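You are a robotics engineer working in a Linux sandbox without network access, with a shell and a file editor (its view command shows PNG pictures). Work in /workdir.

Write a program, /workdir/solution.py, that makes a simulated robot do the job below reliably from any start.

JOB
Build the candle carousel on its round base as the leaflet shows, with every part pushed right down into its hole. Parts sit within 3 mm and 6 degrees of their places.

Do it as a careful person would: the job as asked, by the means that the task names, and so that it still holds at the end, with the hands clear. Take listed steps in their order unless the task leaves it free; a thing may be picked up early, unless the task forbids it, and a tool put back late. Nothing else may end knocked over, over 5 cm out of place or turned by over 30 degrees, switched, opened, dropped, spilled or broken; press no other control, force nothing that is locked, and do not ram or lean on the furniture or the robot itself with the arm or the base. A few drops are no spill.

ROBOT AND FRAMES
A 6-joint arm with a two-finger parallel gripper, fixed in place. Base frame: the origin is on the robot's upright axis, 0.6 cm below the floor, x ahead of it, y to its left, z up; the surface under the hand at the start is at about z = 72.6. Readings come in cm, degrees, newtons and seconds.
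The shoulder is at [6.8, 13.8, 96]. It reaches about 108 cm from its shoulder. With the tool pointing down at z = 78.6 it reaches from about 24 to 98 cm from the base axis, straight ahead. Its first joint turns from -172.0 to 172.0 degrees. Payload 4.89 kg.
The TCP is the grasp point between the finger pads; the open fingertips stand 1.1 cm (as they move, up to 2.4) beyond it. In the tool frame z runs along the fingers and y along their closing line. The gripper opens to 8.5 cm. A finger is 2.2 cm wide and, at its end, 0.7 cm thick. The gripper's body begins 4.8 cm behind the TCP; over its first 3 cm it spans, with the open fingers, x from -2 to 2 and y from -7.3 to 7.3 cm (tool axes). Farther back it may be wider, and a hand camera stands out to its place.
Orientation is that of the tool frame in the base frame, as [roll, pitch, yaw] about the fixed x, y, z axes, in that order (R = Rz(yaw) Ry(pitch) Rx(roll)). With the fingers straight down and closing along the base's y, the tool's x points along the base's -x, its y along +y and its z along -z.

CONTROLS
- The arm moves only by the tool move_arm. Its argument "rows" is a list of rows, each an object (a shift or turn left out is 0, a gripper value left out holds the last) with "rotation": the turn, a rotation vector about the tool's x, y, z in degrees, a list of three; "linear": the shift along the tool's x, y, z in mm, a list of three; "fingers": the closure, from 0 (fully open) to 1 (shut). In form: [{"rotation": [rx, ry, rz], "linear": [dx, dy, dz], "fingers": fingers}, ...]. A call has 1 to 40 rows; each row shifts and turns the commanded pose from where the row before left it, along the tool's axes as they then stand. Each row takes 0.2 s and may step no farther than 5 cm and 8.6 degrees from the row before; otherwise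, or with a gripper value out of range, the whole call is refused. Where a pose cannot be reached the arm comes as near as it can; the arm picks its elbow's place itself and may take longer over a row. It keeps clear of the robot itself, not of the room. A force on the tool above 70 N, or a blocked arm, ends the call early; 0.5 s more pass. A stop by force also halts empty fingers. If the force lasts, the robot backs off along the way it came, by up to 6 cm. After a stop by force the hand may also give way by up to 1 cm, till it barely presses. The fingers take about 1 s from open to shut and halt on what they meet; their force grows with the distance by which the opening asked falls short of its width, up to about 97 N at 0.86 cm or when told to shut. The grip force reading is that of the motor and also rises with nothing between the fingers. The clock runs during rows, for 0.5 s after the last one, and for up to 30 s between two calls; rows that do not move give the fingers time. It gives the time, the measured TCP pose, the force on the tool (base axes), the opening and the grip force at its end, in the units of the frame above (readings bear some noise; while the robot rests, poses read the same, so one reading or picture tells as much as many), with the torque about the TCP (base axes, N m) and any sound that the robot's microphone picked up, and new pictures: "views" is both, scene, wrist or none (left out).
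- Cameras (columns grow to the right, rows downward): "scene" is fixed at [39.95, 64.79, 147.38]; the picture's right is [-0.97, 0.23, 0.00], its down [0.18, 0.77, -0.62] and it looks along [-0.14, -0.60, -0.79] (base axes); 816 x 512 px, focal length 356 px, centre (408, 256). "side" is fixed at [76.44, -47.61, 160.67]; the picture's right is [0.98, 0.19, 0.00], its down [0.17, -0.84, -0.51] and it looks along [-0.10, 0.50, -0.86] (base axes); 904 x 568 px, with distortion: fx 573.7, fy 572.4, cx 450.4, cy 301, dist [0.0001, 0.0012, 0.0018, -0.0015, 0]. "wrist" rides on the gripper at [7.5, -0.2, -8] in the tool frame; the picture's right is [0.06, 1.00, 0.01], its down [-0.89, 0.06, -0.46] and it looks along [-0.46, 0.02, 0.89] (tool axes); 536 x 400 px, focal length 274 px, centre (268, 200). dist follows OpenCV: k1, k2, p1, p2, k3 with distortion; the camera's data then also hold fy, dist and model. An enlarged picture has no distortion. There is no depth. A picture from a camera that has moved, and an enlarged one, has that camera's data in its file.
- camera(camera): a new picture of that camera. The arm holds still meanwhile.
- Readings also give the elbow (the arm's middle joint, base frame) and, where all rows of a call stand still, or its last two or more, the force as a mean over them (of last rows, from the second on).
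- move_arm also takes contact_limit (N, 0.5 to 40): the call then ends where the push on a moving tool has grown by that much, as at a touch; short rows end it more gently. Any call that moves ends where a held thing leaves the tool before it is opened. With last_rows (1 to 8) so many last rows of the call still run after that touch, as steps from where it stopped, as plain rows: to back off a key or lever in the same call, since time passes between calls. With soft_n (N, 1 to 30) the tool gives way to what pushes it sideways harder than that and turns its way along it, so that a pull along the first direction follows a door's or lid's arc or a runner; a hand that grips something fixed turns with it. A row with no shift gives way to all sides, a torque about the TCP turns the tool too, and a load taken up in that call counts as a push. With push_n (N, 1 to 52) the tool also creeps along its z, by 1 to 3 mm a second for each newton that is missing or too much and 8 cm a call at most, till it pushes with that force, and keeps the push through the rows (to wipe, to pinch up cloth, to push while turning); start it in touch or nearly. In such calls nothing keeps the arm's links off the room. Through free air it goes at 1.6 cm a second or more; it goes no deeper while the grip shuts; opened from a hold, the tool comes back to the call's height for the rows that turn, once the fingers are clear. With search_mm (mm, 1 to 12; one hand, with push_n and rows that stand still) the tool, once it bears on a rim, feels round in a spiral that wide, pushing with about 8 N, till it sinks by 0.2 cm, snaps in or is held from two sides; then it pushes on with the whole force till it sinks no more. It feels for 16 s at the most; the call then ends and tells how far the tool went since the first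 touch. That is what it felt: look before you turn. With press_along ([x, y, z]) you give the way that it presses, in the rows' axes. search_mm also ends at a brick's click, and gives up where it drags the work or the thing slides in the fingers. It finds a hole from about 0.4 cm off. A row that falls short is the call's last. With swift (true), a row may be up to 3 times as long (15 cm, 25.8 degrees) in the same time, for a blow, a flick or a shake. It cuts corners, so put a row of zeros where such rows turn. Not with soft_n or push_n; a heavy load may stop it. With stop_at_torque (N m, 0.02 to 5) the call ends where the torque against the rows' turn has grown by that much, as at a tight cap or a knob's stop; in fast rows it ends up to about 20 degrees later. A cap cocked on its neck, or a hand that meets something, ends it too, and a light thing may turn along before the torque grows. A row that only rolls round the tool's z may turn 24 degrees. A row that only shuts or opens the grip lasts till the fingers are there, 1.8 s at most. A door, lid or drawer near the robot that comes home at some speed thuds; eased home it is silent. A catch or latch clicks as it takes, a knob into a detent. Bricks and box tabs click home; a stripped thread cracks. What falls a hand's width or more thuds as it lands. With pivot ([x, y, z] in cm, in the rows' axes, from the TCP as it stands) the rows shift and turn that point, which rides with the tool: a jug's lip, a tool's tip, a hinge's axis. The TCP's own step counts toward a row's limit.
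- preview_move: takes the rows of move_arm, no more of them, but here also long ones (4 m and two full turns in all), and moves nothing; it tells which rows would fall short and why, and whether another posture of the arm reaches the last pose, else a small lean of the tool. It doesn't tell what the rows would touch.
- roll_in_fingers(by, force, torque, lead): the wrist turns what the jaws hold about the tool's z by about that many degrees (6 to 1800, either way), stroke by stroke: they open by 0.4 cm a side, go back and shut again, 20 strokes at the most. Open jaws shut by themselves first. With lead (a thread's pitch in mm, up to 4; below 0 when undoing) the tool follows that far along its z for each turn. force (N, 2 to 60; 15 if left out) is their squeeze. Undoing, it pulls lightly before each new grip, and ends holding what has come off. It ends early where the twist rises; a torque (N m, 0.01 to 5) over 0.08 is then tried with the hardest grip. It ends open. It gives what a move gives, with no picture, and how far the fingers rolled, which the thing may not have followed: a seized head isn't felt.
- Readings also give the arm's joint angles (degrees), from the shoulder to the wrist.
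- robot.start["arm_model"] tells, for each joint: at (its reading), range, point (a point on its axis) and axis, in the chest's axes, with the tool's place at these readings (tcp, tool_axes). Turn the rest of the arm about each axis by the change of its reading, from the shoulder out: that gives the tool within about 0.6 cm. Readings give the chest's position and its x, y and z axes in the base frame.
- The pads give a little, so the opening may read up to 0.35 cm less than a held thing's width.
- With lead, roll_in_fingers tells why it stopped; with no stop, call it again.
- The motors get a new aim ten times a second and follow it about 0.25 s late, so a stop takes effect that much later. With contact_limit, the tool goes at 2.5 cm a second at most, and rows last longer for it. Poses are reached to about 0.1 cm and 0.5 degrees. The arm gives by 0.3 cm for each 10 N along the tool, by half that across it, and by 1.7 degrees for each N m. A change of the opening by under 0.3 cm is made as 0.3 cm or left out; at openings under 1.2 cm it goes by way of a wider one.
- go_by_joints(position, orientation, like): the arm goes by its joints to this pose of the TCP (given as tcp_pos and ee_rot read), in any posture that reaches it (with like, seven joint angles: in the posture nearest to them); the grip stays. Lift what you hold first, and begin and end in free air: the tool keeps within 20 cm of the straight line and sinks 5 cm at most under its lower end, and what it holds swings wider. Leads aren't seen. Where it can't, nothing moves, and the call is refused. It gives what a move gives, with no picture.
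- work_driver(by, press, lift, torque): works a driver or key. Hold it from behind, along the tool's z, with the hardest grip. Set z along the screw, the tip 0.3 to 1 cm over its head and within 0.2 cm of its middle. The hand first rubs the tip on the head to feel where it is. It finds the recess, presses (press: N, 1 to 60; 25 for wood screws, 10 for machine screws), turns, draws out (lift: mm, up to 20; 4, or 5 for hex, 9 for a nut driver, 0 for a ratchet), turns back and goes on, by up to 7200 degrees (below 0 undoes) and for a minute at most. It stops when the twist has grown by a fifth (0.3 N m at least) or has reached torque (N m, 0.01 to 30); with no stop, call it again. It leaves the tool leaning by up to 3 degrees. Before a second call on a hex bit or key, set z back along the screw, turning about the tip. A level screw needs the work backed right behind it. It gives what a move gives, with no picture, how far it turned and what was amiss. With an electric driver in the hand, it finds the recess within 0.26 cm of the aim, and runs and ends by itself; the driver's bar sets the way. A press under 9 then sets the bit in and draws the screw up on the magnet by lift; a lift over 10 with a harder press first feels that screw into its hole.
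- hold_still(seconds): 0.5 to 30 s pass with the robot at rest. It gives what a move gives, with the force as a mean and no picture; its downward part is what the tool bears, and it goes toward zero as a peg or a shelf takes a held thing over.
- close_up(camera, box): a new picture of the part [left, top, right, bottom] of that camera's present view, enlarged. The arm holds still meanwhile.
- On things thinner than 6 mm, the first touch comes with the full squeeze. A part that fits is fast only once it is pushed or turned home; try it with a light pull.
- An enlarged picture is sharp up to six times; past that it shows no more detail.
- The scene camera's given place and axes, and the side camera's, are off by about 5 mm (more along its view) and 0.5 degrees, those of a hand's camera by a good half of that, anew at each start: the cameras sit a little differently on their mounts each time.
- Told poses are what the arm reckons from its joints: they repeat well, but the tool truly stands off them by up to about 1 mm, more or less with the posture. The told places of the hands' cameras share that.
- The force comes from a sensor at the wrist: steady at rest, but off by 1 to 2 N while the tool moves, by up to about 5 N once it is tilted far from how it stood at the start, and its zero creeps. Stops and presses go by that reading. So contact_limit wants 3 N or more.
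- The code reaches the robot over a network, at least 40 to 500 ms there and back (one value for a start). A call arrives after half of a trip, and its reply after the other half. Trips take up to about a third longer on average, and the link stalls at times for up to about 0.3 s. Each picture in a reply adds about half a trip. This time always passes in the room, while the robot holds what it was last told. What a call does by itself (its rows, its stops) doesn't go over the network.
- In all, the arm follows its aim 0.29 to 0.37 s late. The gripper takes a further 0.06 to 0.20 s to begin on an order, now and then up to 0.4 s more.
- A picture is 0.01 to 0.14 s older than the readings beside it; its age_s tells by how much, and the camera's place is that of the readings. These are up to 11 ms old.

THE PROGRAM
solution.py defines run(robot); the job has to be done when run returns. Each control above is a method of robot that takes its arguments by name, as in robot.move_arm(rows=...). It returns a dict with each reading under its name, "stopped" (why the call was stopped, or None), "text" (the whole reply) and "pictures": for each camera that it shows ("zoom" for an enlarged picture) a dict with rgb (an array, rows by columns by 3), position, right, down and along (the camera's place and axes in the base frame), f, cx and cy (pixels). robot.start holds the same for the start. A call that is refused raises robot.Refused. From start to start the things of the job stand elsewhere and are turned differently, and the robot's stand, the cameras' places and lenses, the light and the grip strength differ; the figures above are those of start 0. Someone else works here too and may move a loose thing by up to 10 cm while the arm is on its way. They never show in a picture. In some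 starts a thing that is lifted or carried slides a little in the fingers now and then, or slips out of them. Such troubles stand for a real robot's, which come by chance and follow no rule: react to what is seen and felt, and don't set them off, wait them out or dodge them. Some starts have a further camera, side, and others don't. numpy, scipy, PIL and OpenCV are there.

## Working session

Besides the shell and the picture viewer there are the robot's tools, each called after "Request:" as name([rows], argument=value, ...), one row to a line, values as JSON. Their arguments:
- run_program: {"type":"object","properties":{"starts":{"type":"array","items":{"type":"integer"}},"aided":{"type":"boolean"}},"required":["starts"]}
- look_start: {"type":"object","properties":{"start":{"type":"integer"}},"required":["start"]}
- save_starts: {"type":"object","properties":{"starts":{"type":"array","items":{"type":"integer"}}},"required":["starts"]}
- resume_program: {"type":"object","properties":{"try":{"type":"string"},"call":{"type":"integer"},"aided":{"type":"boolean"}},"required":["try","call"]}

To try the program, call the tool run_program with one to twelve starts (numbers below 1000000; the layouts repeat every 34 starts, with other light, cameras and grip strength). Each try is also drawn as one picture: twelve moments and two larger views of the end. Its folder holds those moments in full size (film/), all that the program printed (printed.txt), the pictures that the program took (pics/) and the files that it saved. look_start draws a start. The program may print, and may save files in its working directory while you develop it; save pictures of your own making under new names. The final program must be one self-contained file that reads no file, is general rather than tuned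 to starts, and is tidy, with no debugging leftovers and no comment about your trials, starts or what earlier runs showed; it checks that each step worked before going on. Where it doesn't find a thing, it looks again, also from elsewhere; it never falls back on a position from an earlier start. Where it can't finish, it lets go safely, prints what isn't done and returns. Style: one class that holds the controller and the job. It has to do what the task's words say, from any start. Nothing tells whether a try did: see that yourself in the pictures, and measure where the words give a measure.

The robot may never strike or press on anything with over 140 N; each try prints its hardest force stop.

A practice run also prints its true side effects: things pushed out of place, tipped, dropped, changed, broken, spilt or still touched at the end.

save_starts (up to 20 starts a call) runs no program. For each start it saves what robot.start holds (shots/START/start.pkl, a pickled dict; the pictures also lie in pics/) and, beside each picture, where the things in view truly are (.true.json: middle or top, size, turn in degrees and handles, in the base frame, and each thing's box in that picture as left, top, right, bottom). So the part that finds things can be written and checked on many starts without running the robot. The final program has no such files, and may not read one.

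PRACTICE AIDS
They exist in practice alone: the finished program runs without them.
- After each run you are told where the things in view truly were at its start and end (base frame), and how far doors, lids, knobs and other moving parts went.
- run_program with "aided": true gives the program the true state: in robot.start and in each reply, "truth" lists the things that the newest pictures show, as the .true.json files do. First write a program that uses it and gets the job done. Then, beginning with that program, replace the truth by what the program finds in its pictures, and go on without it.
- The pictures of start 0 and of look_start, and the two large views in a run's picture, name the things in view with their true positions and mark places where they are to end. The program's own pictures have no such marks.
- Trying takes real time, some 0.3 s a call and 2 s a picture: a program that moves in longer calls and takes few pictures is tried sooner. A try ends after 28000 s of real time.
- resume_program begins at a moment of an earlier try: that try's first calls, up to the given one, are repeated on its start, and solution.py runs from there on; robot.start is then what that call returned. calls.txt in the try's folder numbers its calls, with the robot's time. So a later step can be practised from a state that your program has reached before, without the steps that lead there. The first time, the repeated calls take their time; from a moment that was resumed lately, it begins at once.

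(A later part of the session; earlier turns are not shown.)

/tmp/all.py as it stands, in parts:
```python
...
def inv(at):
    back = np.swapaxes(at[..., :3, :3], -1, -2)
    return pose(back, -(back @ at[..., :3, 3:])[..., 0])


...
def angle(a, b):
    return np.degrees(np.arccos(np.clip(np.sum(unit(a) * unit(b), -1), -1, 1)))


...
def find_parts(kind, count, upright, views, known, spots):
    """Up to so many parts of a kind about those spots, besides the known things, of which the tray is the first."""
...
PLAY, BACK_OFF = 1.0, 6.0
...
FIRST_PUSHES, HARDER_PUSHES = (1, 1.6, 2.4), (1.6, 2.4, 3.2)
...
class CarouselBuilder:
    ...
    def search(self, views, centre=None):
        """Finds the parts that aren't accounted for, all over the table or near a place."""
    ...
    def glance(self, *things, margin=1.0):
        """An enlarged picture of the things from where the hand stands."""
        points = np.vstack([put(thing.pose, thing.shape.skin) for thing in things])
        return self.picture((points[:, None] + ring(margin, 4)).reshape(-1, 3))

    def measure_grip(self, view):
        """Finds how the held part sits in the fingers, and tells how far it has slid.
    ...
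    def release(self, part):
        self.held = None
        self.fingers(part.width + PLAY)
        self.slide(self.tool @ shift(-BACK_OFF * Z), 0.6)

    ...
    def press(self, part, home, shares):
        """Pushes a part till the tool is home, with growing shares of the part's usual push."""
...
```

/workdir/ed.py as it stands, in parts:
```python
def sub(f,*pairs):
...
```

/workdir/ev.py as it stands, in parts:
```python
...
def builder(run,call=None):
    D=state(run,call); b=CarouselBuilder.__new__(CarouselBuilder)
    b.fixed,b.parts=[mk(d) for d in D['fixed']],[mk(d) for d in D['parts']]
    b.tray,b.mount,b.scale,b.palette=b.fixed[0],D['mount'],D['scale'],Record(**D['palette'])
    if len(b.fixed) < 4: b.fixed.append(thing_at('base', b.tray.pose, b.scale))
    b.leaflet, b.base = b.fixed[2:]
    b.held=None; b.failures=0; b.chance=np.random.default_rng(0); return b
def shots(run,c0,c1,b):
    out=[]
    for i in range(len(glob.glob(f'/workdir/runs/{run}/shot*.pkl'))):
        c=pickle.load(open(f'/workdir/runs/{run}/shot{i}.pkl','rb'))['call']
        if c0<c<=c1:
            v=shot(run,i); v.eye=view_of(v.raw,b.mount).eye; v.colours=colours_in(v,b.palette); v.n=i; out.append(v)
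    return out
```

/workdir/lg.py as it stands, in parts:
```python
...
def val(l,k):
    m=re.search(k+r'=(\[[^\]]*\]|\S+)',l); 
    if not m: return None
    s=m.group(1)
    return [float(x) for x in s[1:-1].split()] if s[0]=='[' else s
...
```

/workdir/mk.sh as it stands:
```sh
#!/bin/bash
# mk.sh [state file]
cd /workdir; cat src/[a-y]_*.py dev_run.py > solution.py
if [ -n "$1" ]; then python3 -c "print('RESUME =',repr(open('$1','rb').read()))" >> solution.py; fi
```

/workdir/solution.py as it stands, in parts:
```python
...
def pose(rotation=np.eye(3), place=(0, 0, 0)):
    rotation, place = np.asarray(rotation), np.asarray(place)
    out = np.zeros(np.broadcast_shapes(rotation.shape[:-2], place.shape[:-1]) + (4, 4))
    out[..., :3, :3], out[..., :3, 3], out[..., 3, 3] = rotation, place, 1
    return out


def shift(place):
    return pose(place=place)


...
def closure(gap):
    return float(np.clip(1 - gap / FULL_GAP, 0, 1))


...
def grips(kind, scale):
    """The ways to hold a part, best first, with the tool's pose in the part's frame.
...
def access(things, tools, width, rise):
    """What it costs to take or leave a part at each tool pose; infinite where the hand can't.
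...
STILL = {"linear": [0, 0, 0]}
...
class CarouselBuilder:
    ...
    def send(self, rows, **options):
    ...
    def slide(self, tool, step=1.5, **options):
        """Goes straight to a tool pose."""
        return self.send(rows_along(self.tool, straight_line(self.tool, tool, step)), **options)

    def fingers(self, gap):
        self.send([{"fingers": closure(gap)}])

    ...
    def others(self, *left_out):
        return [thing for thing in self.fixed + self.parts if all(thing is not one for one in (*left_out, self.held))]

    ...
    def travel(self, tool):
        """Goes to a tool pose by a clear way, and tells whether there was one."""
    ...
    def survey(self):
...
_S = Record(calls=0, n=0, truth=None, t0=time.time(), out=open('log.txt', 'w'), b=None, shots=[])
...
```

```bash
cd /workdir && cat src/g_grips.py src/b_things.py
```

```text
# ---------------------------------------------------------------- choosing grips

PLAY, BACK_OFF = 1.0, 6.0


def symmetries(kind):
    count = {"turntable": 3, "cross": 4, "hub": 6, "vane": 1}.get(kind, 24)
    return turn(Z, np.arange(count) * 360 / count)


def hold(place, width, cost=0.0, closing=Y, azimuth=0, leans=range(-180, 180, 10)):
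    return Record(place=np.array(place, float), width=width, cost=cost, closing=closing, azimuth=azimuth, leans=leans)


def holds_of(kind, scale):
    """Where a part can be held, the hand's best lean there, and how far the fingertips may go past that place."""
    if kind == "vane":
        corners = [hold((1.95, 0, 0.6), np.abs(way) @ [0, 0.79, 1.17], 1.5, way)
                   for way in turn(X, np.array([-90, -65, -45, -25, 25, 45, 65]))[:, :3, 1]]
        blade = [hold((8.55, 0, 0.6), 4.64, 3, BLADE[:3, 1]), hold((4, 0, 0.6), 3.0, 4, BLADE[:3, 1]),
                 *(hold(put(BLADE, [7.5, y, 0]), 0.26, 3, BLADE[:3, 2]) for y in (-1.2, 1.2))]
        stem = [hold((x, 0, 0.6), 0.79, cost) for x, cost in [(1.3, 0), (0.8, 0.2), (1.85, 0.6), (-0.2, 1)]]
        return stem + corners + blade + [hold((0, 0, -0.7), 0.79, 3, X)], 0, (0.6, 0.35, 0.1)
    return {"turntable": ([hold(9.9 * Z, 1.6), *(hold(z * Z, 0.59, 1.5) for z in (17.5, 14, 6.5)),
                           hold((4, 0, 1.7), 0.76, 1, Z)], 30, (1.5, 0.7)),
            "tree": ([hold(1.75 * Z, 2.6)], -20, (0.7, 0.45, 0.25)),
            "pillar": ([hold(10 * Z, 1.8), hold(12.9 * Z, 1.8, 0.3), hold(7.5 * Z, 1.8, 0.5)], 20, (1.7, 1.1, 0.6, 0.2)),
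            "cross": ([hold(0.5 * Z, 3.15 + 2.13 / scale, azimuth=45, leans=[0]),
                       *(hold((0, y, 0.5), 2.18, y, X) for y in (3, 5))], 0, (0.3, 0.15)),
            "candle": ([hold(5.8 * Z, 1.4), hold(4.5 * Z, 1.4, 0.3)], -20, (1.3, 0.8, 0.4, 0.1)),
            "hub": ([hold(1.4 * Z, 4.72)], 0, (0.9, 0.5, 0.1))}[kind]


def top_of(kind, scale):
    """Where the fingertips can push on a part from above, and their opening for that."""
    place, gap = {"turntable": (SHAFT_TOP * Z, 0.05), "tree": (3.9 * Z, 1.5), "pillar": (14.3 * Z, 1.15),
                  "cross": (0.97 * Z, 1.45), "candle": (7.85 * Z, 0.65), "hub": (HUB_TOP * Z, 2.2),
                  "vane": ([0.5, 0, 1.185], 0.05)}[kind]
    return np.multiply(place, scale), gap * scale


def pushes(tip, gap, leans):
    """Tool poses with the fingertips at a point, leaning by so many degrees to all sides."""
    azimuth, lean, roll = np.array(list(product(range(0, 360, 15), leans, range(0, 360, 45)))).T
    return shift(tip) @ turn(Z, azimuth) @ turn(Y, 180 - lean) @ turn(Z, roll) @ shift(-fingertip(gap) * Z)


@lru_cache(None)
def grips(kind, scale):
    """The ways to hold a part, best first, with the tool's pose in the part's frame.

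    A skewed grip only serves to move the part elsewhere, unless the part turns square as the fingers close.
    """
    (holds, best_lean, depths), part, found = holds_of(kind, scale), [thing_at(kind, np.eye(4), scale)], []
    rolls = (0, 180) if kind in ("cross", "vane") else (0,)
    azimuths = range(0, 360 // len(symmetries(kind)), 15) if kind in ("turntable", "hub") else (0,)
    for (spot, lean), depth, roll in product([(spot, lean) for spot in holds for lean in spot.leans], depths, rolls):
        width, skew = spot.width * scale, angle(spot.closing, Y)
        hand = turn(Z, spot.azimuth) @ turn(Y, 180 + lean) @ turn(Z, roll) @ shift((depth - fingertip(width)) * Z)
        tool, square = shift(spot.place * scale) @ [swing(Y, spot.closing), np.eye(4)] @ hand
        balls = hand_balls(round(width + 0.7, 1))
        centres = put(tool @ shift(-np.arange(0, BACK_OFF)[:, None] * Z), balls[:, :3])
        if not (skew and lean % 20) and np.min(distance_to(part, centres, 5.0) - balls[:, 3]) > 0.22:
            cost = spot.cost + 2 * (1 - depth / depths[0]) + (abs(wrap(lean - best_lean)) / 30 + roll / 90) / (1 + skew / 15)
            found += [Record(tool=turn(Z, azimuth) @ tool, square=square, skew=skew, width=width, cost=cost)
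                      for azimuth in azimuths]
    return sorted(found, key=lambda grip: grip.cost)


def access(things, tools, width, rise):
    """What it costs to take or leave a part at each tool pose; infinite where the hand can't.

    The open hand comes and goes along its fingers, and the hand with the part along the upright.
    """
    room = np.full(len(tools), 0.8)
    steps = [(0, 0), (0.01, 0), (2, 0), (4, 0), (BACK_OFF, 0), (0, rise / 2), (0, rise)]
    for back, up in steps:
        moved = shift(up * Z) @ tools @ shift(-back * Z)
        room[joint_room(joints_for(moved)) < 2] = 0
        left = room > 0.04
        if not left.any():
            break
        room[left] = np.minimum(room[left], clearance(things, moved[left], width + PLAY * (back > 0), limit=0.8))
    cost = (0.3 / np.maximum(room, 0.01) - 0.375 + (angle(tools[:, :3, 2], -Z) / 50) ** 2
            + np.maximum(20 - joint_room(joints_for(tools)), 0) / 15)
    return np.where(room > 0.04, cost, np.inf)


def handlings(kind, scale, things, starts, goals, whims, bound=np.inf):
    """For each pose that a part may start from, the cheapest way to take it to one of the goals."""
    asides = np.array([0, -0.3, 0.3]) if kind == "vane" else np.zeros(len(symmetries(kind)))
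    best = [Record(cost=bound, grip=None)] * len(starts)
    for grip in grips(kind, scale):
        limits = np.array([way.cost for way in best])
        limits = np.minimum(limits, limits.min() + 3)
        if grip.cost >= limits.max() or grip.skew and goals.seats is not None:
            continue
        tools = starts[:, None] @ symmetries(kind) @ grip.tool @ shift(asides[:, None] * Y)
        costs = access(things, tools.reshape(-1, 4, 4), grip.width, 3.0).reshape(len(starts), -1)
        costs += grip.cost + 4 * abs(asides) + whims(costs.shape[1]) + whims(1)
        if np.any(costs.min(1) + goals.costs.min() < limits):
            costs += np.min(goals.costs + access(things, goals.poses @ grip.tool, grip.width, goals.rise))
            for i in np.flatnonzero(costs.min(1) < limits):
                k = costs[i].argmin()
                best[i] = Record(cost=costs[i, k], grip=grip, tool=tools[i, k], aside=asides[k])
    return best


def resting_places(kind, things, tray):
    """Poses in which a part can be let go on the free places of the tray, and what each costs."""
    form = resized(model(kind), tray.shape.scale)
    cells = np.stack(np.meshgrid(np.arange(-20, 17.0), np.arange(-34, 35.0), [0.7]), -1)[:, :, 0] * form.scale
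    free = distance_to(things, put(tray.pose, cells), 1.0) > 0.55
    room, spots = ndimage.distance_transform_edt(np.pad(free, 1))[1:-1, 1:-1], []
    for _ in range(3):
        spots.append((cells.reshape(-1, 3)[room.argmax()] * [1, 1, 0], max(form.radius + 2 - room.max(), 0)))
        room[np.linalg.norm(cells - spots[-1][0], axis=2) < 7] = 0
    if kind == "vane":
        lies = [turn(Y, pitch) @ turn(X, roll) for pitch, roll in product((12, 45), (-90, -60, -30, 0, 25))]
        lies = [(lie, angle((lie @ BLADE)[:3, 2], Z) / 10) for lie in lies] + [(turn(Y, 5) @ turn(X, 150), 16)]
    elif kind in ("cross", "hub"):
        lies = [(turn(Y, pitch), pitch / 30) for pitch in (0, 90, 180)[:3 if kind == "hub" else 1]]
    else:
        flat = {"turntable": 104, "tree": 102}.get(kind, 90)
        lies = [(turn(Y, flat - short) @ turn(Z, roll), short / 3) for short, roll in product((0, 25, 50), (0, 180))]
    poses, costs = [], []
    for (spot, crowding), (lie, cost), yaw in product(spots, lies, range(0, 360, 30)):
        points = put(lie, form.skin)
        middle = np.r_[(points.min(0) + points.max(0))[:2] / 2, points[:, 2].min() - 0.1]
        poses.append(tray.pose @ shift(spot) @ turn(Z, yaw) @ shift(-middle) @ lie)
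        costs.append(crowding + cost)
    clear = distance_to(things, put(shift(0.5 * Z) @ poses, form.skin), 1.0).min(1) > 0.45
    return Record(poses=np.array(poses), costs=np.where(clear, costs, np.inf), rise=2.0, seats=None)


# ---------------------------------------------------------------- the things of the job, at their nominal size

COLOURS = ("dark", "blue", "wood", "brown", "red", "green", "white", "brass", "steel", "pale")
ORDER = {"turntable": 1, "tree": 3, "pillar": 4, "cross": 1, "candle": 4, "hub": 1, "vane": 6}
TABLE, BASE_TOP, BOSS_TOP, CUP_TOP, DISC_TOP, SHAFT_TOP, HUB_TOP = -0.87, 1.6, 2.25, 3.33, 2.08, 20.0, 2.65
PILLAR_HOLES, CUPS, TREE_HOLES = ring(6.8, 4, 45, BASE_TOP), ring(9, 4, 0, CUP_TOP), ring(3.2, 3, 0, DISC_TOP)
RACK_HOLES = np.array(list(product((5.22, 11.5), (-26.15, -31.7), [1.6])))
SLOTS = turn(Z, np.arange(6) * 60) @ shift([1.55, 0, HUB_TOP])
# For each part: what holds it and where, how deep it goes in, the depth that shows it has entered, and the push (N).
SEATS = {kind: Record(holder=holder, at=at, depth=depth, entered=entered, push=push) for
         kind, holder, at, depth, entered, push in [
             ("turntable", "base", shift([(BOSS_TOP - 1.32) * Z]) @ turn(Z, 60), 1.32, 0.6, 12),
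             ("tree", "turntable", shift(TREE_HOLES - 0.7 * Z), 0.7, 0.42, 8),
             ("pillar", "base", shift(PILLAR_HOLES - 1.3 * Z), 1.3, 0.6, 16),
             ("cross", "base", shift([14.57 * Z]) @ turn(Z, 45), 6.36, 0.22, 24),
             ("candle", "base", shift(CUPS - 1.56 * Z), 1.56, 0.6, 16),
             ("hub", "turntable", shift([18.23 * Z]) @ turn(Z, 30), 1.77, 0.7, 14),
             ("vane", "hub", SLOTS, 1.3, 0.7, 7)]}
BLADE, LEAFLET_LEAN = shift(0.6 * Z) @ turn(X, 30), turn(Y, 28)
TABLE_TOP = np.array(list(product(np.linspace(-23, 42, 20), np.linspace(-37, 64, 28), [TABLE])))


@lru_cache(None)
def model(kind):
    if kind in ("kit", "tray", "base"):
        tray = [box("blue", -21, 17, -36.45, 36.45, TABLE, 0),
                box("red", -21, 17, 34.75, 35.9, 0, 1.58), box("red", -21, 17, -35.9, -34.75, 0, 1.58),
                box("wood", -18.1, -15.35, -6.25, 9.25, 0, 1.0), box("wood", -17.2, -8.2, 14.7, 17.7, 0, 1.4),
                box("wood", 4.3, 13.3, 14.7, 17.7, 0, 1.4), box("wood", -18.4, 14.5, 21.57, 23.95, 0, 2.2),
                box("wood", 3.4, 13.27, -33.45, -24.4, 0, 1.6), box("wood", 8.3, 12.7, -19.55, -15.2, 0, 1.6)]
        cup = [(1.1, BASE_TOP), (1.7, 1.83), (1.04, 1.86), (1.04, 3.0), (1.12, CUP_TOP)]
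        base = [turned("brown", [(10.8, 0), (10.96, 0.15), (10.96, 1.45), (10.9, BASE_TOP)]),
                turned("brass", [(1.58, BASE_TOP), (1.5, BOSS_TOP)]),
                *(turned("brass", cup, shift(place)) for place in ring(9, 4))]
        holes = [rim(ring(0.66, 32) + hole) for hole in PILLAR_HOLES] + [rim(ring(0.835, 32) + hole) for hole in CUPS]
        holes.append(rim(ring(0.455, 24, 0, BOSS_TOP)))
        return shape(tray) if kind == "tray" else shape(tray + base if kind == "kit" else base, holes)
    if kind == "unseen":
        return shape([box("dark", -25, 26, -40, 42, 0, 20.5)])
    if kind == "room":
        return shape([box("dark", -28, 60, -44, 90, -6, TABLE), box("dark", -30, 50, -90, -46, -6, 18),
                      box("dark", -30, 7, 49, 90, TABLE, 55), box("dark", -30, 50, 74, 90, TABLE, 55)])
    if kind == "leaflet":
        return shape([box("white", 0, 0.2, -21.1, 21.1, 0, 31.2, LEAFLET_LEAN)])
    if kind == "turntable":
        return shape([turned("red", [(0.5, 8.3), (0.8, 8.68), (0.8, 11.08), (0.5, 11.5)]),
                      turned("white", [(4.99, 1.32), (4.99, DISC_TOP)]),
                      turned("steel", [(0.1, 0), (0.295, 0.4), (0.295, 19.6), (0.1, SHAFT_TOP)])],
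                     [rim(ring(0.395, 24) + hole) for hole in TREE_HOLES])
    if kind == "tree":
        return shape([turned("green", [(1.3, 1.3), (1.3, 2.2), (0.82, 2.7), (1.0, 2.7), (1.0, 3.6), (0.55, 4.1),
                                       (0.7, 4.1), (0.7, 4.73), (0.05, 6.12)]),
                      turned("wood", [(0.2, 0), (0.35, 0.2), (0.35, 0.7)]), turned("brown", [(0.74, 0.7), (0.74, 1.3)])])
    if kind == "pillar":
        return shape([turned("wood", [(0.42, 0), (0.6, 0.3), (0.6, 1.3), (1.12, 1.3), (1.12, 2.1), (0.75, 2.8),
                                      (0.9, 3.4), (0.75, 4), (0.9, 4.7), (0.9, 11.25), (0.74, 12), (0.91, 12.6),
                                      (0.72, 13.2), (0.9, 13.6), (0.9, 14.3), (0.4, 14.3), (0.4, 15.5), (0.13, 16)])])
    if kind == "cross":
        bar = rounded([(-8, -1.09, 0.82), (8, -1.09, 0.82), (8, 1.09, 0.82), (-8, 1.09, 0.82)])
        return shape([slab("red", bar, 0.03, 0.97, turn(Z, yaw)) for yaw in (0, 90)],
                     [rim(ring(0.467, 24) + hole) for hole in ring(6.8, 4, 0, 0.97)] + [rim(ring(0.357, 24, 0, 0.97))])
    if kind == "candle":
        return shape([turned("red", [(0.58, 0), (0.7, 0.15), (0.7, 7.22), (0.25, 8)]),
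                      turned("white", [(0.06, 8), (0.06, 8.75)])])
    if kind == "hub":
        mouth = [(-0.418, -0.318, 0), (0.418, -0.318, 0), (0.418, 0.318, 0), (-0.418, 0.318, 0)]
        return shape([turned("brown", [(2.2, 0), (2.36, 0.15), (2.36, HUB_TOP)]),
                      turned("brass", [(0.41, HUB_TOP), (0.59, 3.1), (0.545, 3.42), (0.09, 4.2)])],
                     [rim(put(slot, mouth)) for slot in SLOTS])
    blade = rounded([(3.4, -1.1, 0), (9.8, -2.6, 1.2), (9.8, 2.6, 1.2), (3.4, 1.1, 0)])
    peg = [(-0.3, 0), (-0.3, -1.1), (-0.18, -1.3), (0.18, -1.3), (0.3, -1.1), (0.3, 0)]
    return shape([slab("wood", blade, -0.13, 0.13, BLADE), box("wood", -0.395, 4.2, -0.395, 0.395, 0.015, 1.185),
                  slab("wood", peg, -0.395, 0.395, pose(np.stack([Y, Z, X], 1)))])


def seats_of(kind, scale):
    return pose(SEATS[kind].at[:, :3, :3], SEATS[kind].at[:, :3, 3] * scale)


def at_rest(kind, holder, seat):
    """The pose of a part in its seat. A vane droops a little."""
    return holder.pose @ seat @ turn(Y, 4.0 * (kind == "vane"))


def thing_at(kind, at, scale=1.0):
    return Record(kind=kind, shape=resized(model(kind), scale), pose=at, seat=None, proud=0.0, pushes=0)
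```

```bash
cd /workdir && cat > q42.py <<'E'
import glob,re,sys
from lg import val
for r in sorted(glob.glob('runs/032_*'))+sorted(glob.glob('runs/031_*')):
    T={int(l.split()[0]):float(l.split()[1]) for l in open(r+'/calls.txt') if l[0].isdigit()}
    kind=None; full=0
    for l in open(r+'/log.txt'):
        w=l.split()
        if l.startswith('=='): kind=w[1]; continue
        if len(w)<3: continue
        if w[2]=='before': bf=l
        if w[2]=='shut':
            c=int(w[1][1:]); s=float(val(l,'squeeze')); full=max(full,s)
            if kind in('vane',) or kind=='hub' and s<0.5*full: print(r[5:].replace('_start',':'),kind,'%.2f'%(s/full),'T%.1f'%(T[c]-T[c-1]),val(bf,'grip'),val(bf,'axis'),val(bf,'skew'),val(l,'gap'),val(l,'force'))
E
python3 q42.py | sort -k3,3n | awk 'NR%2==0' | cut -c1-120
```

```text
031:2425 vane 0.17 T8.3 [1.28, 0.0, 2.89] [-0.0, -0.0, -1.0] 0.00 0.01 [-0.33, -0.41, -0.19]
031:1263 vane 0.18 T8.0 [1.01, 0.0, 3.3] [0.34, 0.0, -0.94] 0.00 0.01 [-1.96, 1.6, -1.38]
031:784 vane 0.19 T8.4 [1.3, 0.0, 2.9] [-0.0, 0.0, -1.0] 0.00 0.02 [0.59, -0.27, 0.32]
032:1482 vane 0.20 T8.2 [-0.37, 0.0, 3.16] [-0.5, 0.0, -0.87] 0.00 0.02 [1.89, -1.75, 2.26]
032:1005 vane 0.21 T8.6 [1.3, -0.0, 2.9] [-0.0, 0.0, -1.0] 0.00 0.02 [0.74, 0.3, -0.53]
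032:1401 vane 0.21 T7.6 [-0.98, 0.0, 3.02] [-0.34, 0.0, -0.94] 0.00 0.00 [-1.33, -0.99, 4.1]
032:1482 vane 0.22 T7.7 [1.22, 0.0, 2.86] [-0.0, 0.0, -1.0] 0.00 0.02 [-0.46, -0.78, 0.54]
031:2425 vane 0.23 T8.1 [1.16, 0.0, 2.85] [0.17, -0.0, -0.98] 0.00 0.01 [0.17, -0.36, -0.21]
032:2096 vane 0.23 T8.8 [1.25, -0.0, 2.88] [-0.0, 0.0, -1.0] 0.00 -0.00 [-0.48, 0.89, 0.85]
031:2425 vane 0.24 T8.1 [1.28, 0.0, 2.89] [-0.0, -0.0, -1.0] 0.00 0.01 [0.05, -0.63, 0.06]
032:1401 vane 0.24 T8.9 [1.25, 0.0, 2.87] [-0.0, 0.0, -1.0] 0.00 0.00 [-0.87, -1.58, 0.07]
032:460 vane 0.24 T8.5 [1.27, -0.0, 2.89] [-0.0, 0.0, -1.0] 0.00 0.04 [0.59, 0.86, 0.88]
031:2425 vane 0.25 T7.6 [-1.91, 0.0, 2.23] [0.34, -0.0, -0.94] 0.00 0.01 [-2.16, 0.18, -1.01]
032:1263 vane 0.25 T8.1 [1.3, 0.0, 2.9] [-0.0, -0.0, -1.0] 0.00 0.01 [0.33, 0.62, -0.01]
031:1263 vane 0.26 T7.5 [1.3, 0.3, 2.9] [-0.0, -0.0, -1.0] 0.00 0.01 [-1.57, -0.28, 0.19]
032:1005 vane 0.26 T7.9 [1.3, -0.0, 2.9] [-0.0, -0.0, -1.0] 0.00 0.02 [0.97, 0.4, -0.26]
032:460 vane 0.26 T7.8 [1.27, 0.0, 2.89] [-0.0, -0.0, -1.0] 0.00 0.04 [0.75, 1.1, 1.12]
031:784 vane 0.27 T8.2 [1.3, 0.0, 2.9] [-0.0, 0.0, -1.0] 0.00 0.02 [0.55, -0.44, 0.22]
032:1005 vane 0.27 T8.5 [1.3, 0.0, 2.9] [-0.0, -0.0, -1.0] 0.00 0.02 [0.79, 0.01, -0.12]
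032:2027 vane 0.27 T8.9 [1.21, 0.0, 2.85] [-0.0, 0.0, -1.0] 0.00 -0.01 [-0.36, 0.75, 0.3]
032:1810 vane 0.28 T7.5 [1.21, 0.0, 2.85] [-0.0, 0.0, -1.0] 0.00 0.03 [0.66, -0.13, -0.84]
032:460 vane 0.28 T8.8 [1.27, 0.0, 2.89] [-0.0, 0.0, -1.0] 0.00 0.04 [0.28, 0.86, 0.98]
032:2287 vane 0.59 T3.4 [1.81, -0.23, 2.3] [-0.0, 0.42, -0.91] 25.00 -0.34 [-0.13, -0.15, 1.76]
031:1263 vane 0.70 T2.5 [1.3, 0.0, 2.9] [0.0, -0.0, -1.0] 0.00 0.01 [0.07, -0.37, 0.07]
031:2834 vane 0.74 T3.5 [1.29, -0.0, 2.89] [-0.0, 0.0, -1.0] 0.00 0.00 [0.28, 0.16, -0.3]
031:2834 vane 0.75 T3.5 [1.29, -0.0, 2.89] [-0.0, -0.0, -1.0] 0.00 0.00 [0.41, 0.34, 0.2]
032:1401 vane 0.75 T3.4 [1.25, 0.0, 2.62] [-0.0, -0.0, -1.0] 0.00 0.00 [0.46, 1.2, 3.78]
031:3311 vane 0.77 T2.9 [1.22, 0.0, 2.86] [-0.0, -0.0, -1.0] 0.00 0.02 [0.83, -0.59, -0.41]
031:1401 vane 0.78 T4.0 [1.25, 0.0, 2.87] [-0.0, 0.0, -1.0] 0.00 0.00 [-0.5, -0.78, 1.42]
032:1401 vane 0.78 T3.2 [1.25, 0.0, 2.87] [-0.0, -0.0, -1.0] 0.00 0.00 [-0.6, -1.51, -0.03]
031:3448 vane 0.79 T2.8 [1.23, 0.0, 2.86] [-0.0, 0.0, -1.0] 0.00 0.01 [-0.16, 0.12, 0.34]
032:2096 vane 0.79 T4.2 [-1.25, 0.0, 2.63] [0.0, -0.0, -1.0] 0.00 -0.00 [0.99, 2.15, 1.93]
031:1401 vane 0.80 T3.8 [1.25, -0.0, 2.62] [0.0, -0.0, -1.0] 0.00 0.00 [0.76, 1.08, 3.88]
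031:3448 vane 0.80 T3.8 [-1.23, 0.0, 2.86] [0.0, -0.0, -1.0] 0.00 0.01 [0.08, -0.5, 0.22]
032:2096 vane 0.80 T4.2 [1.25, -0.0, 2.88] [-0.0, 0.0, -1.0] 0.00 -0.00 [-0.11, 0.96, 0.88]
031:3311 vane 0.81 T3.4 [-1.22, 0.0, 2.86] [0.0, 0.0, -1.0] 0.00 0.02 [-0.42, -0.6, -1.04]
032:1810 vane 0.81 T3.7 [-1.21, -0.0, 2.85] [0.0, -0.0, -1.0] 0.00 -0.01 [-1.77, 0.73, -0.59]
032:374 vane 0.81 T4.1 [1.26, 0.0, 2.88] [-0.0, 0.0, -1.0] 0.00 -0.00 [0.75, 0.32, 0.73]
032:2096 vane 0.82 T4.2 [1.13, 0.0, 2.83] [0.17, 0.0, -0.98] 0.00 -0.00 [-0.9, -2.11, -0.7]
032:374 vane 0.82 T4.1 [1.26, 0.0, 2.88] [-0.0, 0.0, -1.0] 0.00 -0.00 [0.36, -1.49, -0.11]
032:1401 vane 0.83 T4.3 [1.25, 0.0, 2.87] [-0.0, -0.0, -1.0] 0.00 0.00 [-0.32, -1.22, 0.24]
032:1263 vane 0.85 T3.3 [1.95, -0.42, 2.22] [0.0, 0.71, -0.71] 45.00 0.02 [0.47, -0.3, 0.25]
032:2027 vane 0.94 T3.5 [7.64, -0.28, -0.2] [-0.3, 0.5, -0.81] 30.00 -0.09 [-0.7, 0.15, 0.2]
031:1401 vane 0.98 T2.8 [0.79, 0.0, 3.17] [0.5, 0.0, -0.87] 0.00 0.00 [0.15, -0.17, 5.37]
032:1810 vane 0.98 T2.9 [1.72, 0.0, 2.85] [-0.0, -0.0, -1.0] 0.00 -0.01 [-0.28, 0.38, -0.78]
031:1401 vane 0.99 T3.6 [1.25, 0.0, 2.87] [-0.0, 0.0, -1.0] 0.00 0.00 [0.62, -0.5, 0.65]
031:3311 vane 0.99 T2.7 [1.83, -0.51, 2.29] [-0.0, 0.91, -0.42] 65.00 -0.16 [0.26, -0.74, 0.05]
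032:1263 vane 0.99 T3.3 [3.93, -0.3, 1.34] [-0.3, 0.5, -0.81] 30.00 -2.06 [-0.43, -2.14, 8.62]
032:2287 vane 0.99 T3.2 [1.28, 0.3, 2.64] [-0.17, 0.0, -0.98] 0.00 0.05 [0.21, -0.96, -0.4]
032:2287 vane 0.99 T3.5 [1.2, 0.0, 2.85] [-0.0, -0.0, -1.0] 0.00 0.05 [-0.64, -0.95, 0.08]
031:1263 vane 1.00 T3.0 [1.3, 0.0, 2.65] [-0.0, 0.0, -1.0] 0.00 0.01 [0.41, -0.13, -0.38]
032:1482 vane 1.00 T3.2 [-1.3, 0.0, 2.64] [0.17, -0.0, -0.98] 0.00 0.02 [1.78, -0.95, 1.33]
032:1482 vane 1.00 T4.1 [1.22, 0.0, 2.86] [-0.0, 0.0, -1.0] 0.00 0.02 [-0.05, -0.51, 0.39]
032:2027 vane 1.00 T2.9 [1.21, 0.0, 2.85] [-0.0, 0.0, -1.0] 0.00 0.03 [-0.45, 0.32, -0.14]
032:2287 vane 1.00 T3.1 [1.2, -0.0, 2.85] [-0.0, -0.0, -1.0] 0.00 0.05 [0.12, -0.59, 0.41]
032:2287 vane 1.00 T3.2 [1.2, 0.0, 2.85] [-0.0, -0.0, -1.0] 0.00 -0.03 [0.61, -0.27, 0.04]
032:460 vane 1.00 T3.1 [1.27, 0.0, 2.89] [-0.0, -0.0, -1.0] 0.00 0.04 [0.47, 0.66, 1.51]
```

```bash
cd /workdir && grep -E ' shut |== vane' runs/032_start1005/log.txt | tail -12 | cut -c1-120; ./mk.sh; cat >> solution.py <<'E'

def EXP(b):
    w = 0.79
    def row(g): return {**STILL, "fingers": closure(g)}
    def go(rows):
        t = _S.last["clock"]; b.send(rows); return "%.0f/%.1fs" % (_S.last["grip_force"], _S.last["clock"] - t)
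    b.send([STILL])
    S = {"fingers": 1.0}
    V = dict(asis=[[row(w+.6), row(w+.2), row(w-.25), S] + [STILL]*5, [S] + [STILL]*2],
             two=[[row(w+.6), row(w+.2), S] + [STILL]*5],
             one=[[row(w+.5), S] + [STILL]*5],
             direct=[[S] + [STILL]*5],
             wait=[[row(w+.6), row(w+.2), row(w-.25)] + [STILL]*5, [S] + [STILL]*3])
    for name, calls in V.items():
        out = []
        for _ in range(6):
            out.append(">".join(go(rows) for rows in calls)); b.fingers(w + 1)
        print(name, *out)
E
```

```text
== vane 0 call 590 parts 20 real 1360 cpu 140
258 c597 shut error=[-0.01 -0.00 -0.05] gap=0.02 force=[0.28 0.63 -0.35] squeeze=15.70
== vane 1 call 614 parts 20 real 1421 cpu 145
269 c621 shut error=[0.07 0.00 -0.02] gap=0.02 force=[0.89 0.71 -0.28] squeeze=16.40
== vane 2 call 637 parts 20 real 1519 cpu 149
281 c644 shut error=[-0.07 0.03 -0.04] gap=0.02 force=[0.97 0.40 -0.26] squeeze=15.50
== vane 3 call 662 parts 20 real 1608 cpu 153
293 c669 shut error=[0.05 0.02 0.01] gap=0.02 force=[0.74 0.30 -0.53] squeeze=12.50
== vane 4 call 685 parts 20 real 1693 cpu 156
304 c692 shut error=[-0.04 -0.02 0.01] gap=0.02 force=[0.79 0.01 -0.12] squeeze=16.10
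== vane 5 call 709 parts 20 real 1794 cpu 160
316 c716 shut error=[-0.08 0.06 -0.04] gap=0.02 force=[1.72 0.33 1.51] squeeze=11.70
```

```bash
cd /workdir && ./mk.sh; cat >> solution.py <<'E'

def EXP(b):
    b.survey()
    vanes = [p for p in b.parts if p.kind == "vane" and p.pose[2, 2] > 0.98]
    g = grips("vane", b.scale)[0]
    part = min(vanes, key=lambda p: access(b.others(p), (p.pose @ g.tool)[None], g.width, 3)[0])
    w, tool = g.width, part.pose @ g.tool
    b.fingers(w + 1); b.travel(tool @ shift(-6 * Z)); b.slide(tool, 0.4, contact_limit=5)
    def row(g): return {**STILL, "fingers": closure(g)}
    def go(rows):
        t = _S.last["clock"]; b.send(rows); return "%.0f/%.1fs" % (_S.last["grip_force"], _S.last["clock"] - t)
    b.send([STILL])
    S = {"fingers": 1.0}
    V = dict(asis=[[row(w+.6), row(w+.2), row(w-.25), S] + [STILL]*5, [S] + [STILL]*2],
             two=[[row(w+.6), row(w+.2), S] + [STILL]*5],
             one=[[row(w+.5), S] + [STILL]*5],
             direct=[[S] + [STILL]*5],
             wait=[[row(w+.6), row(w+.2), row(w-.25)] + [STILL]*5, [S] + [STILL]*3])
    for name, calls in V.items():
        out = []
        for _ in range(6):
            out.append(">".join(go(rows) for rows in calls)); b.fingers(w + 1)
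        print(name, *out)
E
```

```text
(no output)
```

Request:
run_program(starts=[1005,374,2425], aided=true)

```text
start 1005: the program ran to its end; ended at 299 s after 154 calls; force stops 0; side effects: the hand isn't clear of carousel vane; picture: runs/033_start1005/film.png
truly, at the start (base frame, cm): carousel turntable middle [87.6, 11.6, 82.5], turned 111.0 degrees; small turned tree middle [52.5, 11.6, 75.2], turned 39.0 degrees; small turned tree middle [47.4, 18.7, 75.2], turned 24.0 degrees; small turned tree middle [57.8, 32.0, 75.2], turned 122.0 degrees; turned pillar middle [87.4, 1.4, 80.5], turned 75.0 degrees; turned pillar middle [92.9, 4.5, 80.5], turned -179.0 degrees; turned pillar middle [90.2, -3.4, 80.5], turned 174.0 degrees; turned pillar middle [95.6, -0.2, 80.5], turned -14.0 degrees; carousel cross middle [73.0, -6.8, 72.7], turned -9.0 degrees; thin candle middle [48.4, 27.5, 76.2], turned -161.0 degrees; thin candle middle [53.1, 30.2, 76.2], turned 82.0 degrees; thin candle middle [66.9, 38.2, 76.2], turned -37.0 degrees; thin candle middle [71.6, 41.0, 76.2], turned -53.0 degrees; vane hub middle [86.9, 24.6, 74.3], turned -170.0 degrees; wooden vane middle [41.9, 36.8, 74.4], turned 120.0 degrees; wooden vane middle [46.9, 39.7, 74.4], turned 120.0 degrees
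truly, at the end (base frame, cm): carousel turntable middle [87.6, 11.6, 82.5], turned 111.0 degrees; small turned tree middle [52.5, 11.6, 75.2], turned 39.0 degrees; small turned tree middle [47.4, 18.7, 75.2], turned 24.0 degrees; small turned tree middle [57.8, 32.0, 75.2], turned 122.0 degrees; turned pillar middle [87.4, 1.4, 80.5], turned 75.0 degrees; turned pillar middle [92.9, 4.5, 80.5], turned -179.0 degrees; turned pillar middle [90.2, -3.4, 80.5], turned 174.0 degrees; turned pillar middle [95.6, -0.2, 80.5], turned -14.0 degrees; carousel cross middle [73.0, -6.8, 72.7], turned -9.0 degrees; thin candle middle [48.4, 27.5, 76.2], turned -161.0 degrees; thin candle middle [53.1, 30.2, 76.2], turned 82.0 degrees; thin candle middle [66.9, 38.2, 76.2], turned -37.0 degrees; thin candle middle [71.6, 41.0, 76.2], turned -53.0 degrees; vane hub middle [86.9, 24.6, 74.3], turned -170.0 degrees; wooden vane middle [41.8, 36.7, 74.5], turned 120.0 degrees; wooden vane middle [46.9, 39.7, 74.4], turned 120.0 degrees
asis 16/7.5s>16/1.4s 14/8.5s>14/1.3s 16/7.9s>15/1.3s 16/8.5s>16/1.4s 15/7.9s>16/1.3s 16/8.5s>16/1.3s
two 59/3.0s 59/2.9s 59/3.0s 58/2.9s 59/2.8s 58/2.7s
one 59/2.7s 59/2.7s 59/2.7s 58/2.7s 59/2.7s 58/2.8s
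direct 59/2.5s 58/2.6s 59/2.5s 59/2.5s 59/2.5s 59/2.5s
wait 48/2.3s>47/1.5s 46/3.4s>46/1.5s 44/2.3s>43/1.5s 46/3.3s>46/1.5s 43/2.9s>43/1.6s 47/3.3s>47/1.5s

start 374: the program ran to its end; ended at 299 s after 154 calls; force stops 0; side effects: the hand isn't clear of carousel vane; picture: runs/033_start374/film.png
truly, at the start (base frame, cm): carousel turntable middle [87.0, -4.5, 83.5], turned -84.0 degrees; small turned tree middle [57.7, -10.7, 76.4], turned -114.0 degrees; small turned tree middle [51.7, -7.4, 75.5], turned -85.0 degrees; small turned tree middle [59.4, 20.5, 76.4], turned 138.0 degrees; turned pillar middle [87.1, -14.4, 81.5], turned -59.0 degrees; turned pillar middle [92.3, -11.3, 81.5], turned 90.0 degrees; turned pillar middle [89.9, -19.0, 81.5], turned -59.0 degrees; turned pillar middle [95.1, -15.8, 81.5], turned 125.0 degrees; carousel cross middle [72.3, -22.8, 73.9], turned 36.0 degrees; thin candle middle [48.7, 10.1, 77.3], turned 103.0 degrees; thin candle middle [53.2, 12.9, 77.3], turned -16.0 degrees; thin candle middle [64.7, 22.5, 77.3], turned 4.0 degrees; thin candle middle [70.9, 23.7, 77.3], turned 76.0 degrees; vane hub middle [63.9, -10.9, 75.5], turned 132.0 degrees; wooden vane middle [41.1, 14.1, 74.1], turned -75.0 degrees; wooden vane middle [37.0, 27.8, 74.4], turned 154.0 degrees
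truly, at the end (base frame, cm): carousel turntable middle [87.0, -4.5, 83.4], turned -84.0 degrees; small turned tree middle [57.7, -10.7, 76.4], turned -114.0 degrees; small turned tree middle [51.7, -7.4, 75.5], turned -85.0 degrees; small turned tree middle [59.4, 20.6, 76.4], turned 138.0 degrees; turned pillar middle [87.1, -14.4, 81.5], turned -59.0 degrees; turned pillar middle [92.3, -11.3, 81.5], turned 90.0 degrees; turned pillar middle [89.9, -19.0, 81.5], turned -59.0 degrees; turned pillar middle [95.1, -15.8, 81.5], turned 125.0 degrees; carousel cross middle [72.3, -22.8, 73.9], turned 36.0 degrees; thin candle middle [48.7, 10.1, 77.3], turned 103.0 degrees; thin candle middle [53.2, 12.9, 77.3], turned -16.0 degrees; thin candle middle [64.8, 22.5, 77.3], turned 4.0 degrees; thin candle middle [70.9, 23.7, 77.3], turned 76.0 degrees; vane hub middle [63.9, -10.9, 75.5], turned 132.0 degrees; wooden vane middle [41.1, 14.1, 74.1], turned -76.0 degrees; wooden vane middle [37.0, 27.9, 74.4], turned 153.0 degrees
asis 19/4.3s>19/1.5s 20/3.9s>20/1.4s 4/8.7s>4/1.6s 24/3.0s>25/1.5s 20/4.1s>20/1.5s 19/3.9s>20/1.6s
two 25/2.9s 25/2.9s 25/2.9s 25/2.7s 25/2.9s 25/2.8s
one 25/2.7s 25/2.8s 25/2.7s 25/2.6s 24/2.9s 25/2.9s
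direct 24/2.7s 25/2.4s 25/2.6s 25/2.5s 25/2.5s 25/2.5s
wait 20/2.9s>21/1.7s 20/4.5s>20/1.7s 19/2.7s>19/1.8s 20/3.9s>19/1.6s 20/3.9s>20/1.7s 20/3.8s>20/1.7s

start 2425: the program ran to its end; ended at 307 s after 154 calls; force stops 0; side effects: the hand isn't clear of carousel vane; picture: runs/033_start2425/film.png
truly, at the start (base frame, cm): carousel turntable middle [81.5, 24.4, 83.6], turned 74.0 degrees; small turned tree middle [72.5, 41.4, 76.5], turned -114.0 degrees; small turned tree middle [39.9, 28.4, 76.5], turned 133.0 degrees; small turned tree middle [45.4, 19.9, 76.5], turned 127.0 degrees; turned pillar middle [83.1, 14.4, 81.6], turned -50.0 degrees; turned pillar middle [87.8, 18.4, 81.6], turned -109.0 degrees; turned pillar middle [86.5, 10.3, 81.6], turned -50.0 degrees; turned pillar middle [91.3, 14.3, 81.6], turned 147.0 degrees; carousel cross middle [71.1, 6.2, 74.0], turned -167.0 degrees; thin candle middle [40.8, 33.3, 77.4], turned -61.0 degrees; thin candle middle [47.3, 35.4, 77.4], turned -42.0 degrees; thin candle middle [58.3, 44.2, 77.4], turned -39.0 degrees; thin candle middle [61.1, 50.3, 77.4], turned -150.0 degrees; vane hub middle [60.4, 10.4, 75.5], turned 162.0 degrees; wooden vane middle [30.3, 41.8, 74.7], turned 102.0 degrees; wooden vane middle [37.3, 44.8, 75.7], turned 130.0 degrees
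truly, at the end (base frame, cm): carousel turntable middle [81.5, 24.4, 83.6], turned 74.0 degrees; small turned tree middle [72.5, 41.4, 76.5], turned -114.0 degrees; small turned tree middle [39.9, 28.4, 76.5], turned 133.0 degrees; small turned tree middle [45.4, 19.9, 76.5], turned 127.0 degrees; turned pillar middle [83.1, 14.4, 81.6], turned -50.0 degrees; turned pillar middle [87.8, 18.4, 81.6], turned -109.0 degrees; turned pillar middle [86.5, 10.3, 81.6], turned -50.0 degrees; turned pillar middle [91.3, 14.3, 81.6], turned 147.0 degrees; carousel cross middle [71.1, 6.2, 74.0], turned -167.0 degrees; thin candle middle [40.8, 33.3, 77.4], turned -61.0 degrees; thin candle middle [47.3, 35.4, 77.4], turned -42.0 degrees; thin candle middle [58.3, 44.2, 77.4], turned -39.0 degrees; thin candle middle [61.1, 50.3, 77.4], turned -150.0 degrees; vane hub middle [60.4, 10.4, 75.5], turned 162.0 degrees; wooden vane middle [30.3, 41.8, 74.7], turned 102.0 degrees; wooden vane middle [37.3, 44.8, 75.7], turned 130.0 degrees
asis 94/3.5s>94/1.3s 20/7.6s>20/1.3s 22/7.7s>23/1.3s 19/8.5s>19/1.2s 94/3.9s>94/1.3s 21/8.0s>21/1.3s
two 94/3.1s 94/3.0s 94/2.9s 94/3.0s 94/2.9s 94/2.9s
one 94/2.9s 93/2.9s 94/2.8s 94/2.9s 94/2.9s 94/2.9s
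direct 93/2.7s 94/2.6s 94/2.7s 94/2.7s 94/2.7s 93/2.7s
wait 22/2.7s>22/6.3s 15/3.5s>15/6.2s 19/2.8s>19/6.3s 19/2.5s>19/6.2s 19/3.7s>19/6.3s 68/3.3s>68/1.5s
```

```bash
cd /workdir && cat ed.py && cp -r src /tmp/src_032 && python3 - <<'E'
from ed import sub
sub('n','''            gently = [{**STILL, "fingers": closure(width + share * PLAY)} for share in (0.6, 0.2, -0.25)]
''','''            gently = [{**STILL, "fingers": closure(width + share * PLAY)} for share in (0.6, 0.2, -0.25)]
''','''            self.send(gently + [STILL if lightly else {"fingers": 1.0}] + [STILL] * 5)
''','''            self.send((gently + [STILL] if lightly else gently[:2] + [{"fingers": 1.0}]) + [STILL] * 5)
''','''            self.press(part, home, FIRST_PUSHES)
            self.release(part)
''','''            self.press(part, home, FIRST_PUSHES)
            if abs(self.tool[2, 3] - home[2, 3]) > 0.4:
                self.measure_grip(self.glance(part))
                if angle(part.pose[:3, 2], Z) > 12:
                    raise RuntimeError(f"the {part.kind} has turned in the fingers")
            self.release(part)
''')
E
cat base.py; cat > q43.py <<'E'
from ev import *
import base
run=sys.argv[1]; c0,c1=int(sys.argv[2]),int(sys.argv[3])
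b=builder(run,c1); b.failures=1
views=shots(run,c0,c1,b)
find_parts.__globals__['DBG']=1
n=len(b.parts)
b.search(views)
for p in b.parts[n:]: print(p.kind,(inv(b.tray.pose)@p.pose)[:3].round(2))
E
OMP_NUM_THREADS=1 python3 q43.py 032_start374 838 928
```

```text
def sub(f,*pairs):
    import glob
    f=glob.glob(f'/workdir/src/{f}*')[0] if len(f)<3 else f
    s=open(f).read()
    for a,b in zip(pairs[::2],pairs[1::2]):
        if isinstance(a,tuple):
            i=s.index(a[0]); j=s.index(a[1],i) if a[1] else len(s); s=s[:i]+b+s[j:]
        else:
            assert s.count(a)==1,(s.count(a),a); s=s.replace(a,b)
    open(f,'w').write(s)
import glob,pickle,time,os,sys
_src=''.join(open(f).read() for f in sorted(glob.glob('/workdir/src/[a-y]_*.py'))); open('/tmp/all.py','w').write(_src); exec(compile(_src,'/tmp/all.py','exec'))
from dv import load,mont,Rof
np.set_printoptions(suppress=True,linewidth=200,precision=3)
def overlay(view,things,others=(),z=2):
    im=np.clip(view.image,0,255).astype(np.uint8); im=cv2.resize(im,None,fx=z,fy=z,interpolation=cv2.INTER_CUBIC)
    for t in things:
        c,o=visible_edges(view,t,[x for x in list(things)+list(others) if x is not t],600)
        for q,oo in zip(project(view,put(t.pose,t.shape.points[c]))[0],o): cv2.circle(im,tuple(np.round((q*z+(z-1)/2)*8).astype(int)),6,(0,255,0) if oo else (0,255,255),-1,cv2.LINE_AA,3)
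    return im
def survey(run):
    D=load(run); vs=[view_of(a['pic'],D['mount'],a['tool'],a['gap']) for a in D['log']]
    fx=[thing_at(k,D['tray'],D['scale']) for k in ('tray',)]
    return D,vs,fx
KIND={'carousel turntable':'turntable','small turned tree':'tree','turned pillar':'pillar','carousel cross':'cross','thin candle':'candle','vane hub':'hub','wooden vane':'vane'}
def truths(D):
    T={}
    for a in D['log']:
        tr=a.get('truth') or []
        for t in (tr['things'] if isinstance(tr,dict) else tr):
            if t['name'] in KIND: T[(t['name'],tuple(np.round(t['centre'])))]=t
    return list(T.values())
DBG=0
LOG=MARK=lambda *a,**k:None
def offline(run):
    D,vs,fx=survey(run); b=CarouselBuilder.__new__(CarouselBuilder); b.scale=D['scale']; b.fixed=[]; b.set_tray(D['tray']); b.held=None; b.failures=0; b.chance=np.random.default_rng(0)
    P=[thing_at(k,p,D['scale'] if k!='leaflet' else 1) for k,p in pickle.load(open(f'runs/{run}/parts.pkl','rb'))]
    b.fixed.append(P[0]); b.parts=P[1:]; return b
vane True 0.47 [ 6.6 55.   1. ] [0.09 0.08 0.09 0.09 0.14 0.14] [ 0.38 13.1 ]
vane True 0.46 [ 9.5 57.2  1.6] [0.09 0.13 0.1  0.14 0.11 0.08] [0.42 3.76]
vane False 0.44 [19.5 45.1  0. ] [0.09 0.09 0.11 0.11 0.1  0.1  0.09 0.09 0.11 0.11 0.11 0.11] [  0.38 131.75]
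vane False 0.53 [ 6.8 54.8  0.4] [0.15 0.14 0.12 0.13 0.11 0.12 0.12 0.11 0.12 0.12 0.1  0.11] [ 0.46 49.03]
vane False 0.56 [ 2.8 60.   1.4] [0.11 0.21 0.1  0.2  0.   0.   0.07 0.18 0.16 0.1  0.   0.  ] [  0.35 136.85]
vane False 0.47 [15.4 59.2  1.1] [0.13 0.13 0.1  0.1  0.14 0.13 0.1  0.1  0.11 0.11 0.08 0.08] [  0.43 158.51]
vane False 0.48 [38.3 57.5  0.6] [0.15 0.14 0.14 0.13 0.14 0.13 0.12 0.13 0.13 0.15 0.14 0.13] [ 0.43 40.4 ]
vane False 0.47 [10.2 57.   2. ] [0.09 0.09 0.13 0.11 0.09 0.07 0.08 0.08 0.09 0.09 0.07 0.08] [ 0.38 71.55]
vane False 0.46 [36.1 53.5  1.7] [0.12 0.13 0.11 0.11 0.12 0.12 0.13 0.14 0.11 0.12 0.11 0.11] [  0.44 118.49]
vane False 0.45 [ 9.8 59.6  1.4] [0.08 0.09 0.08 0.09 0.1  0.1  0.09 0.08 0.1  0.09 0.09 0.09] [ 0.41 33.15]
```

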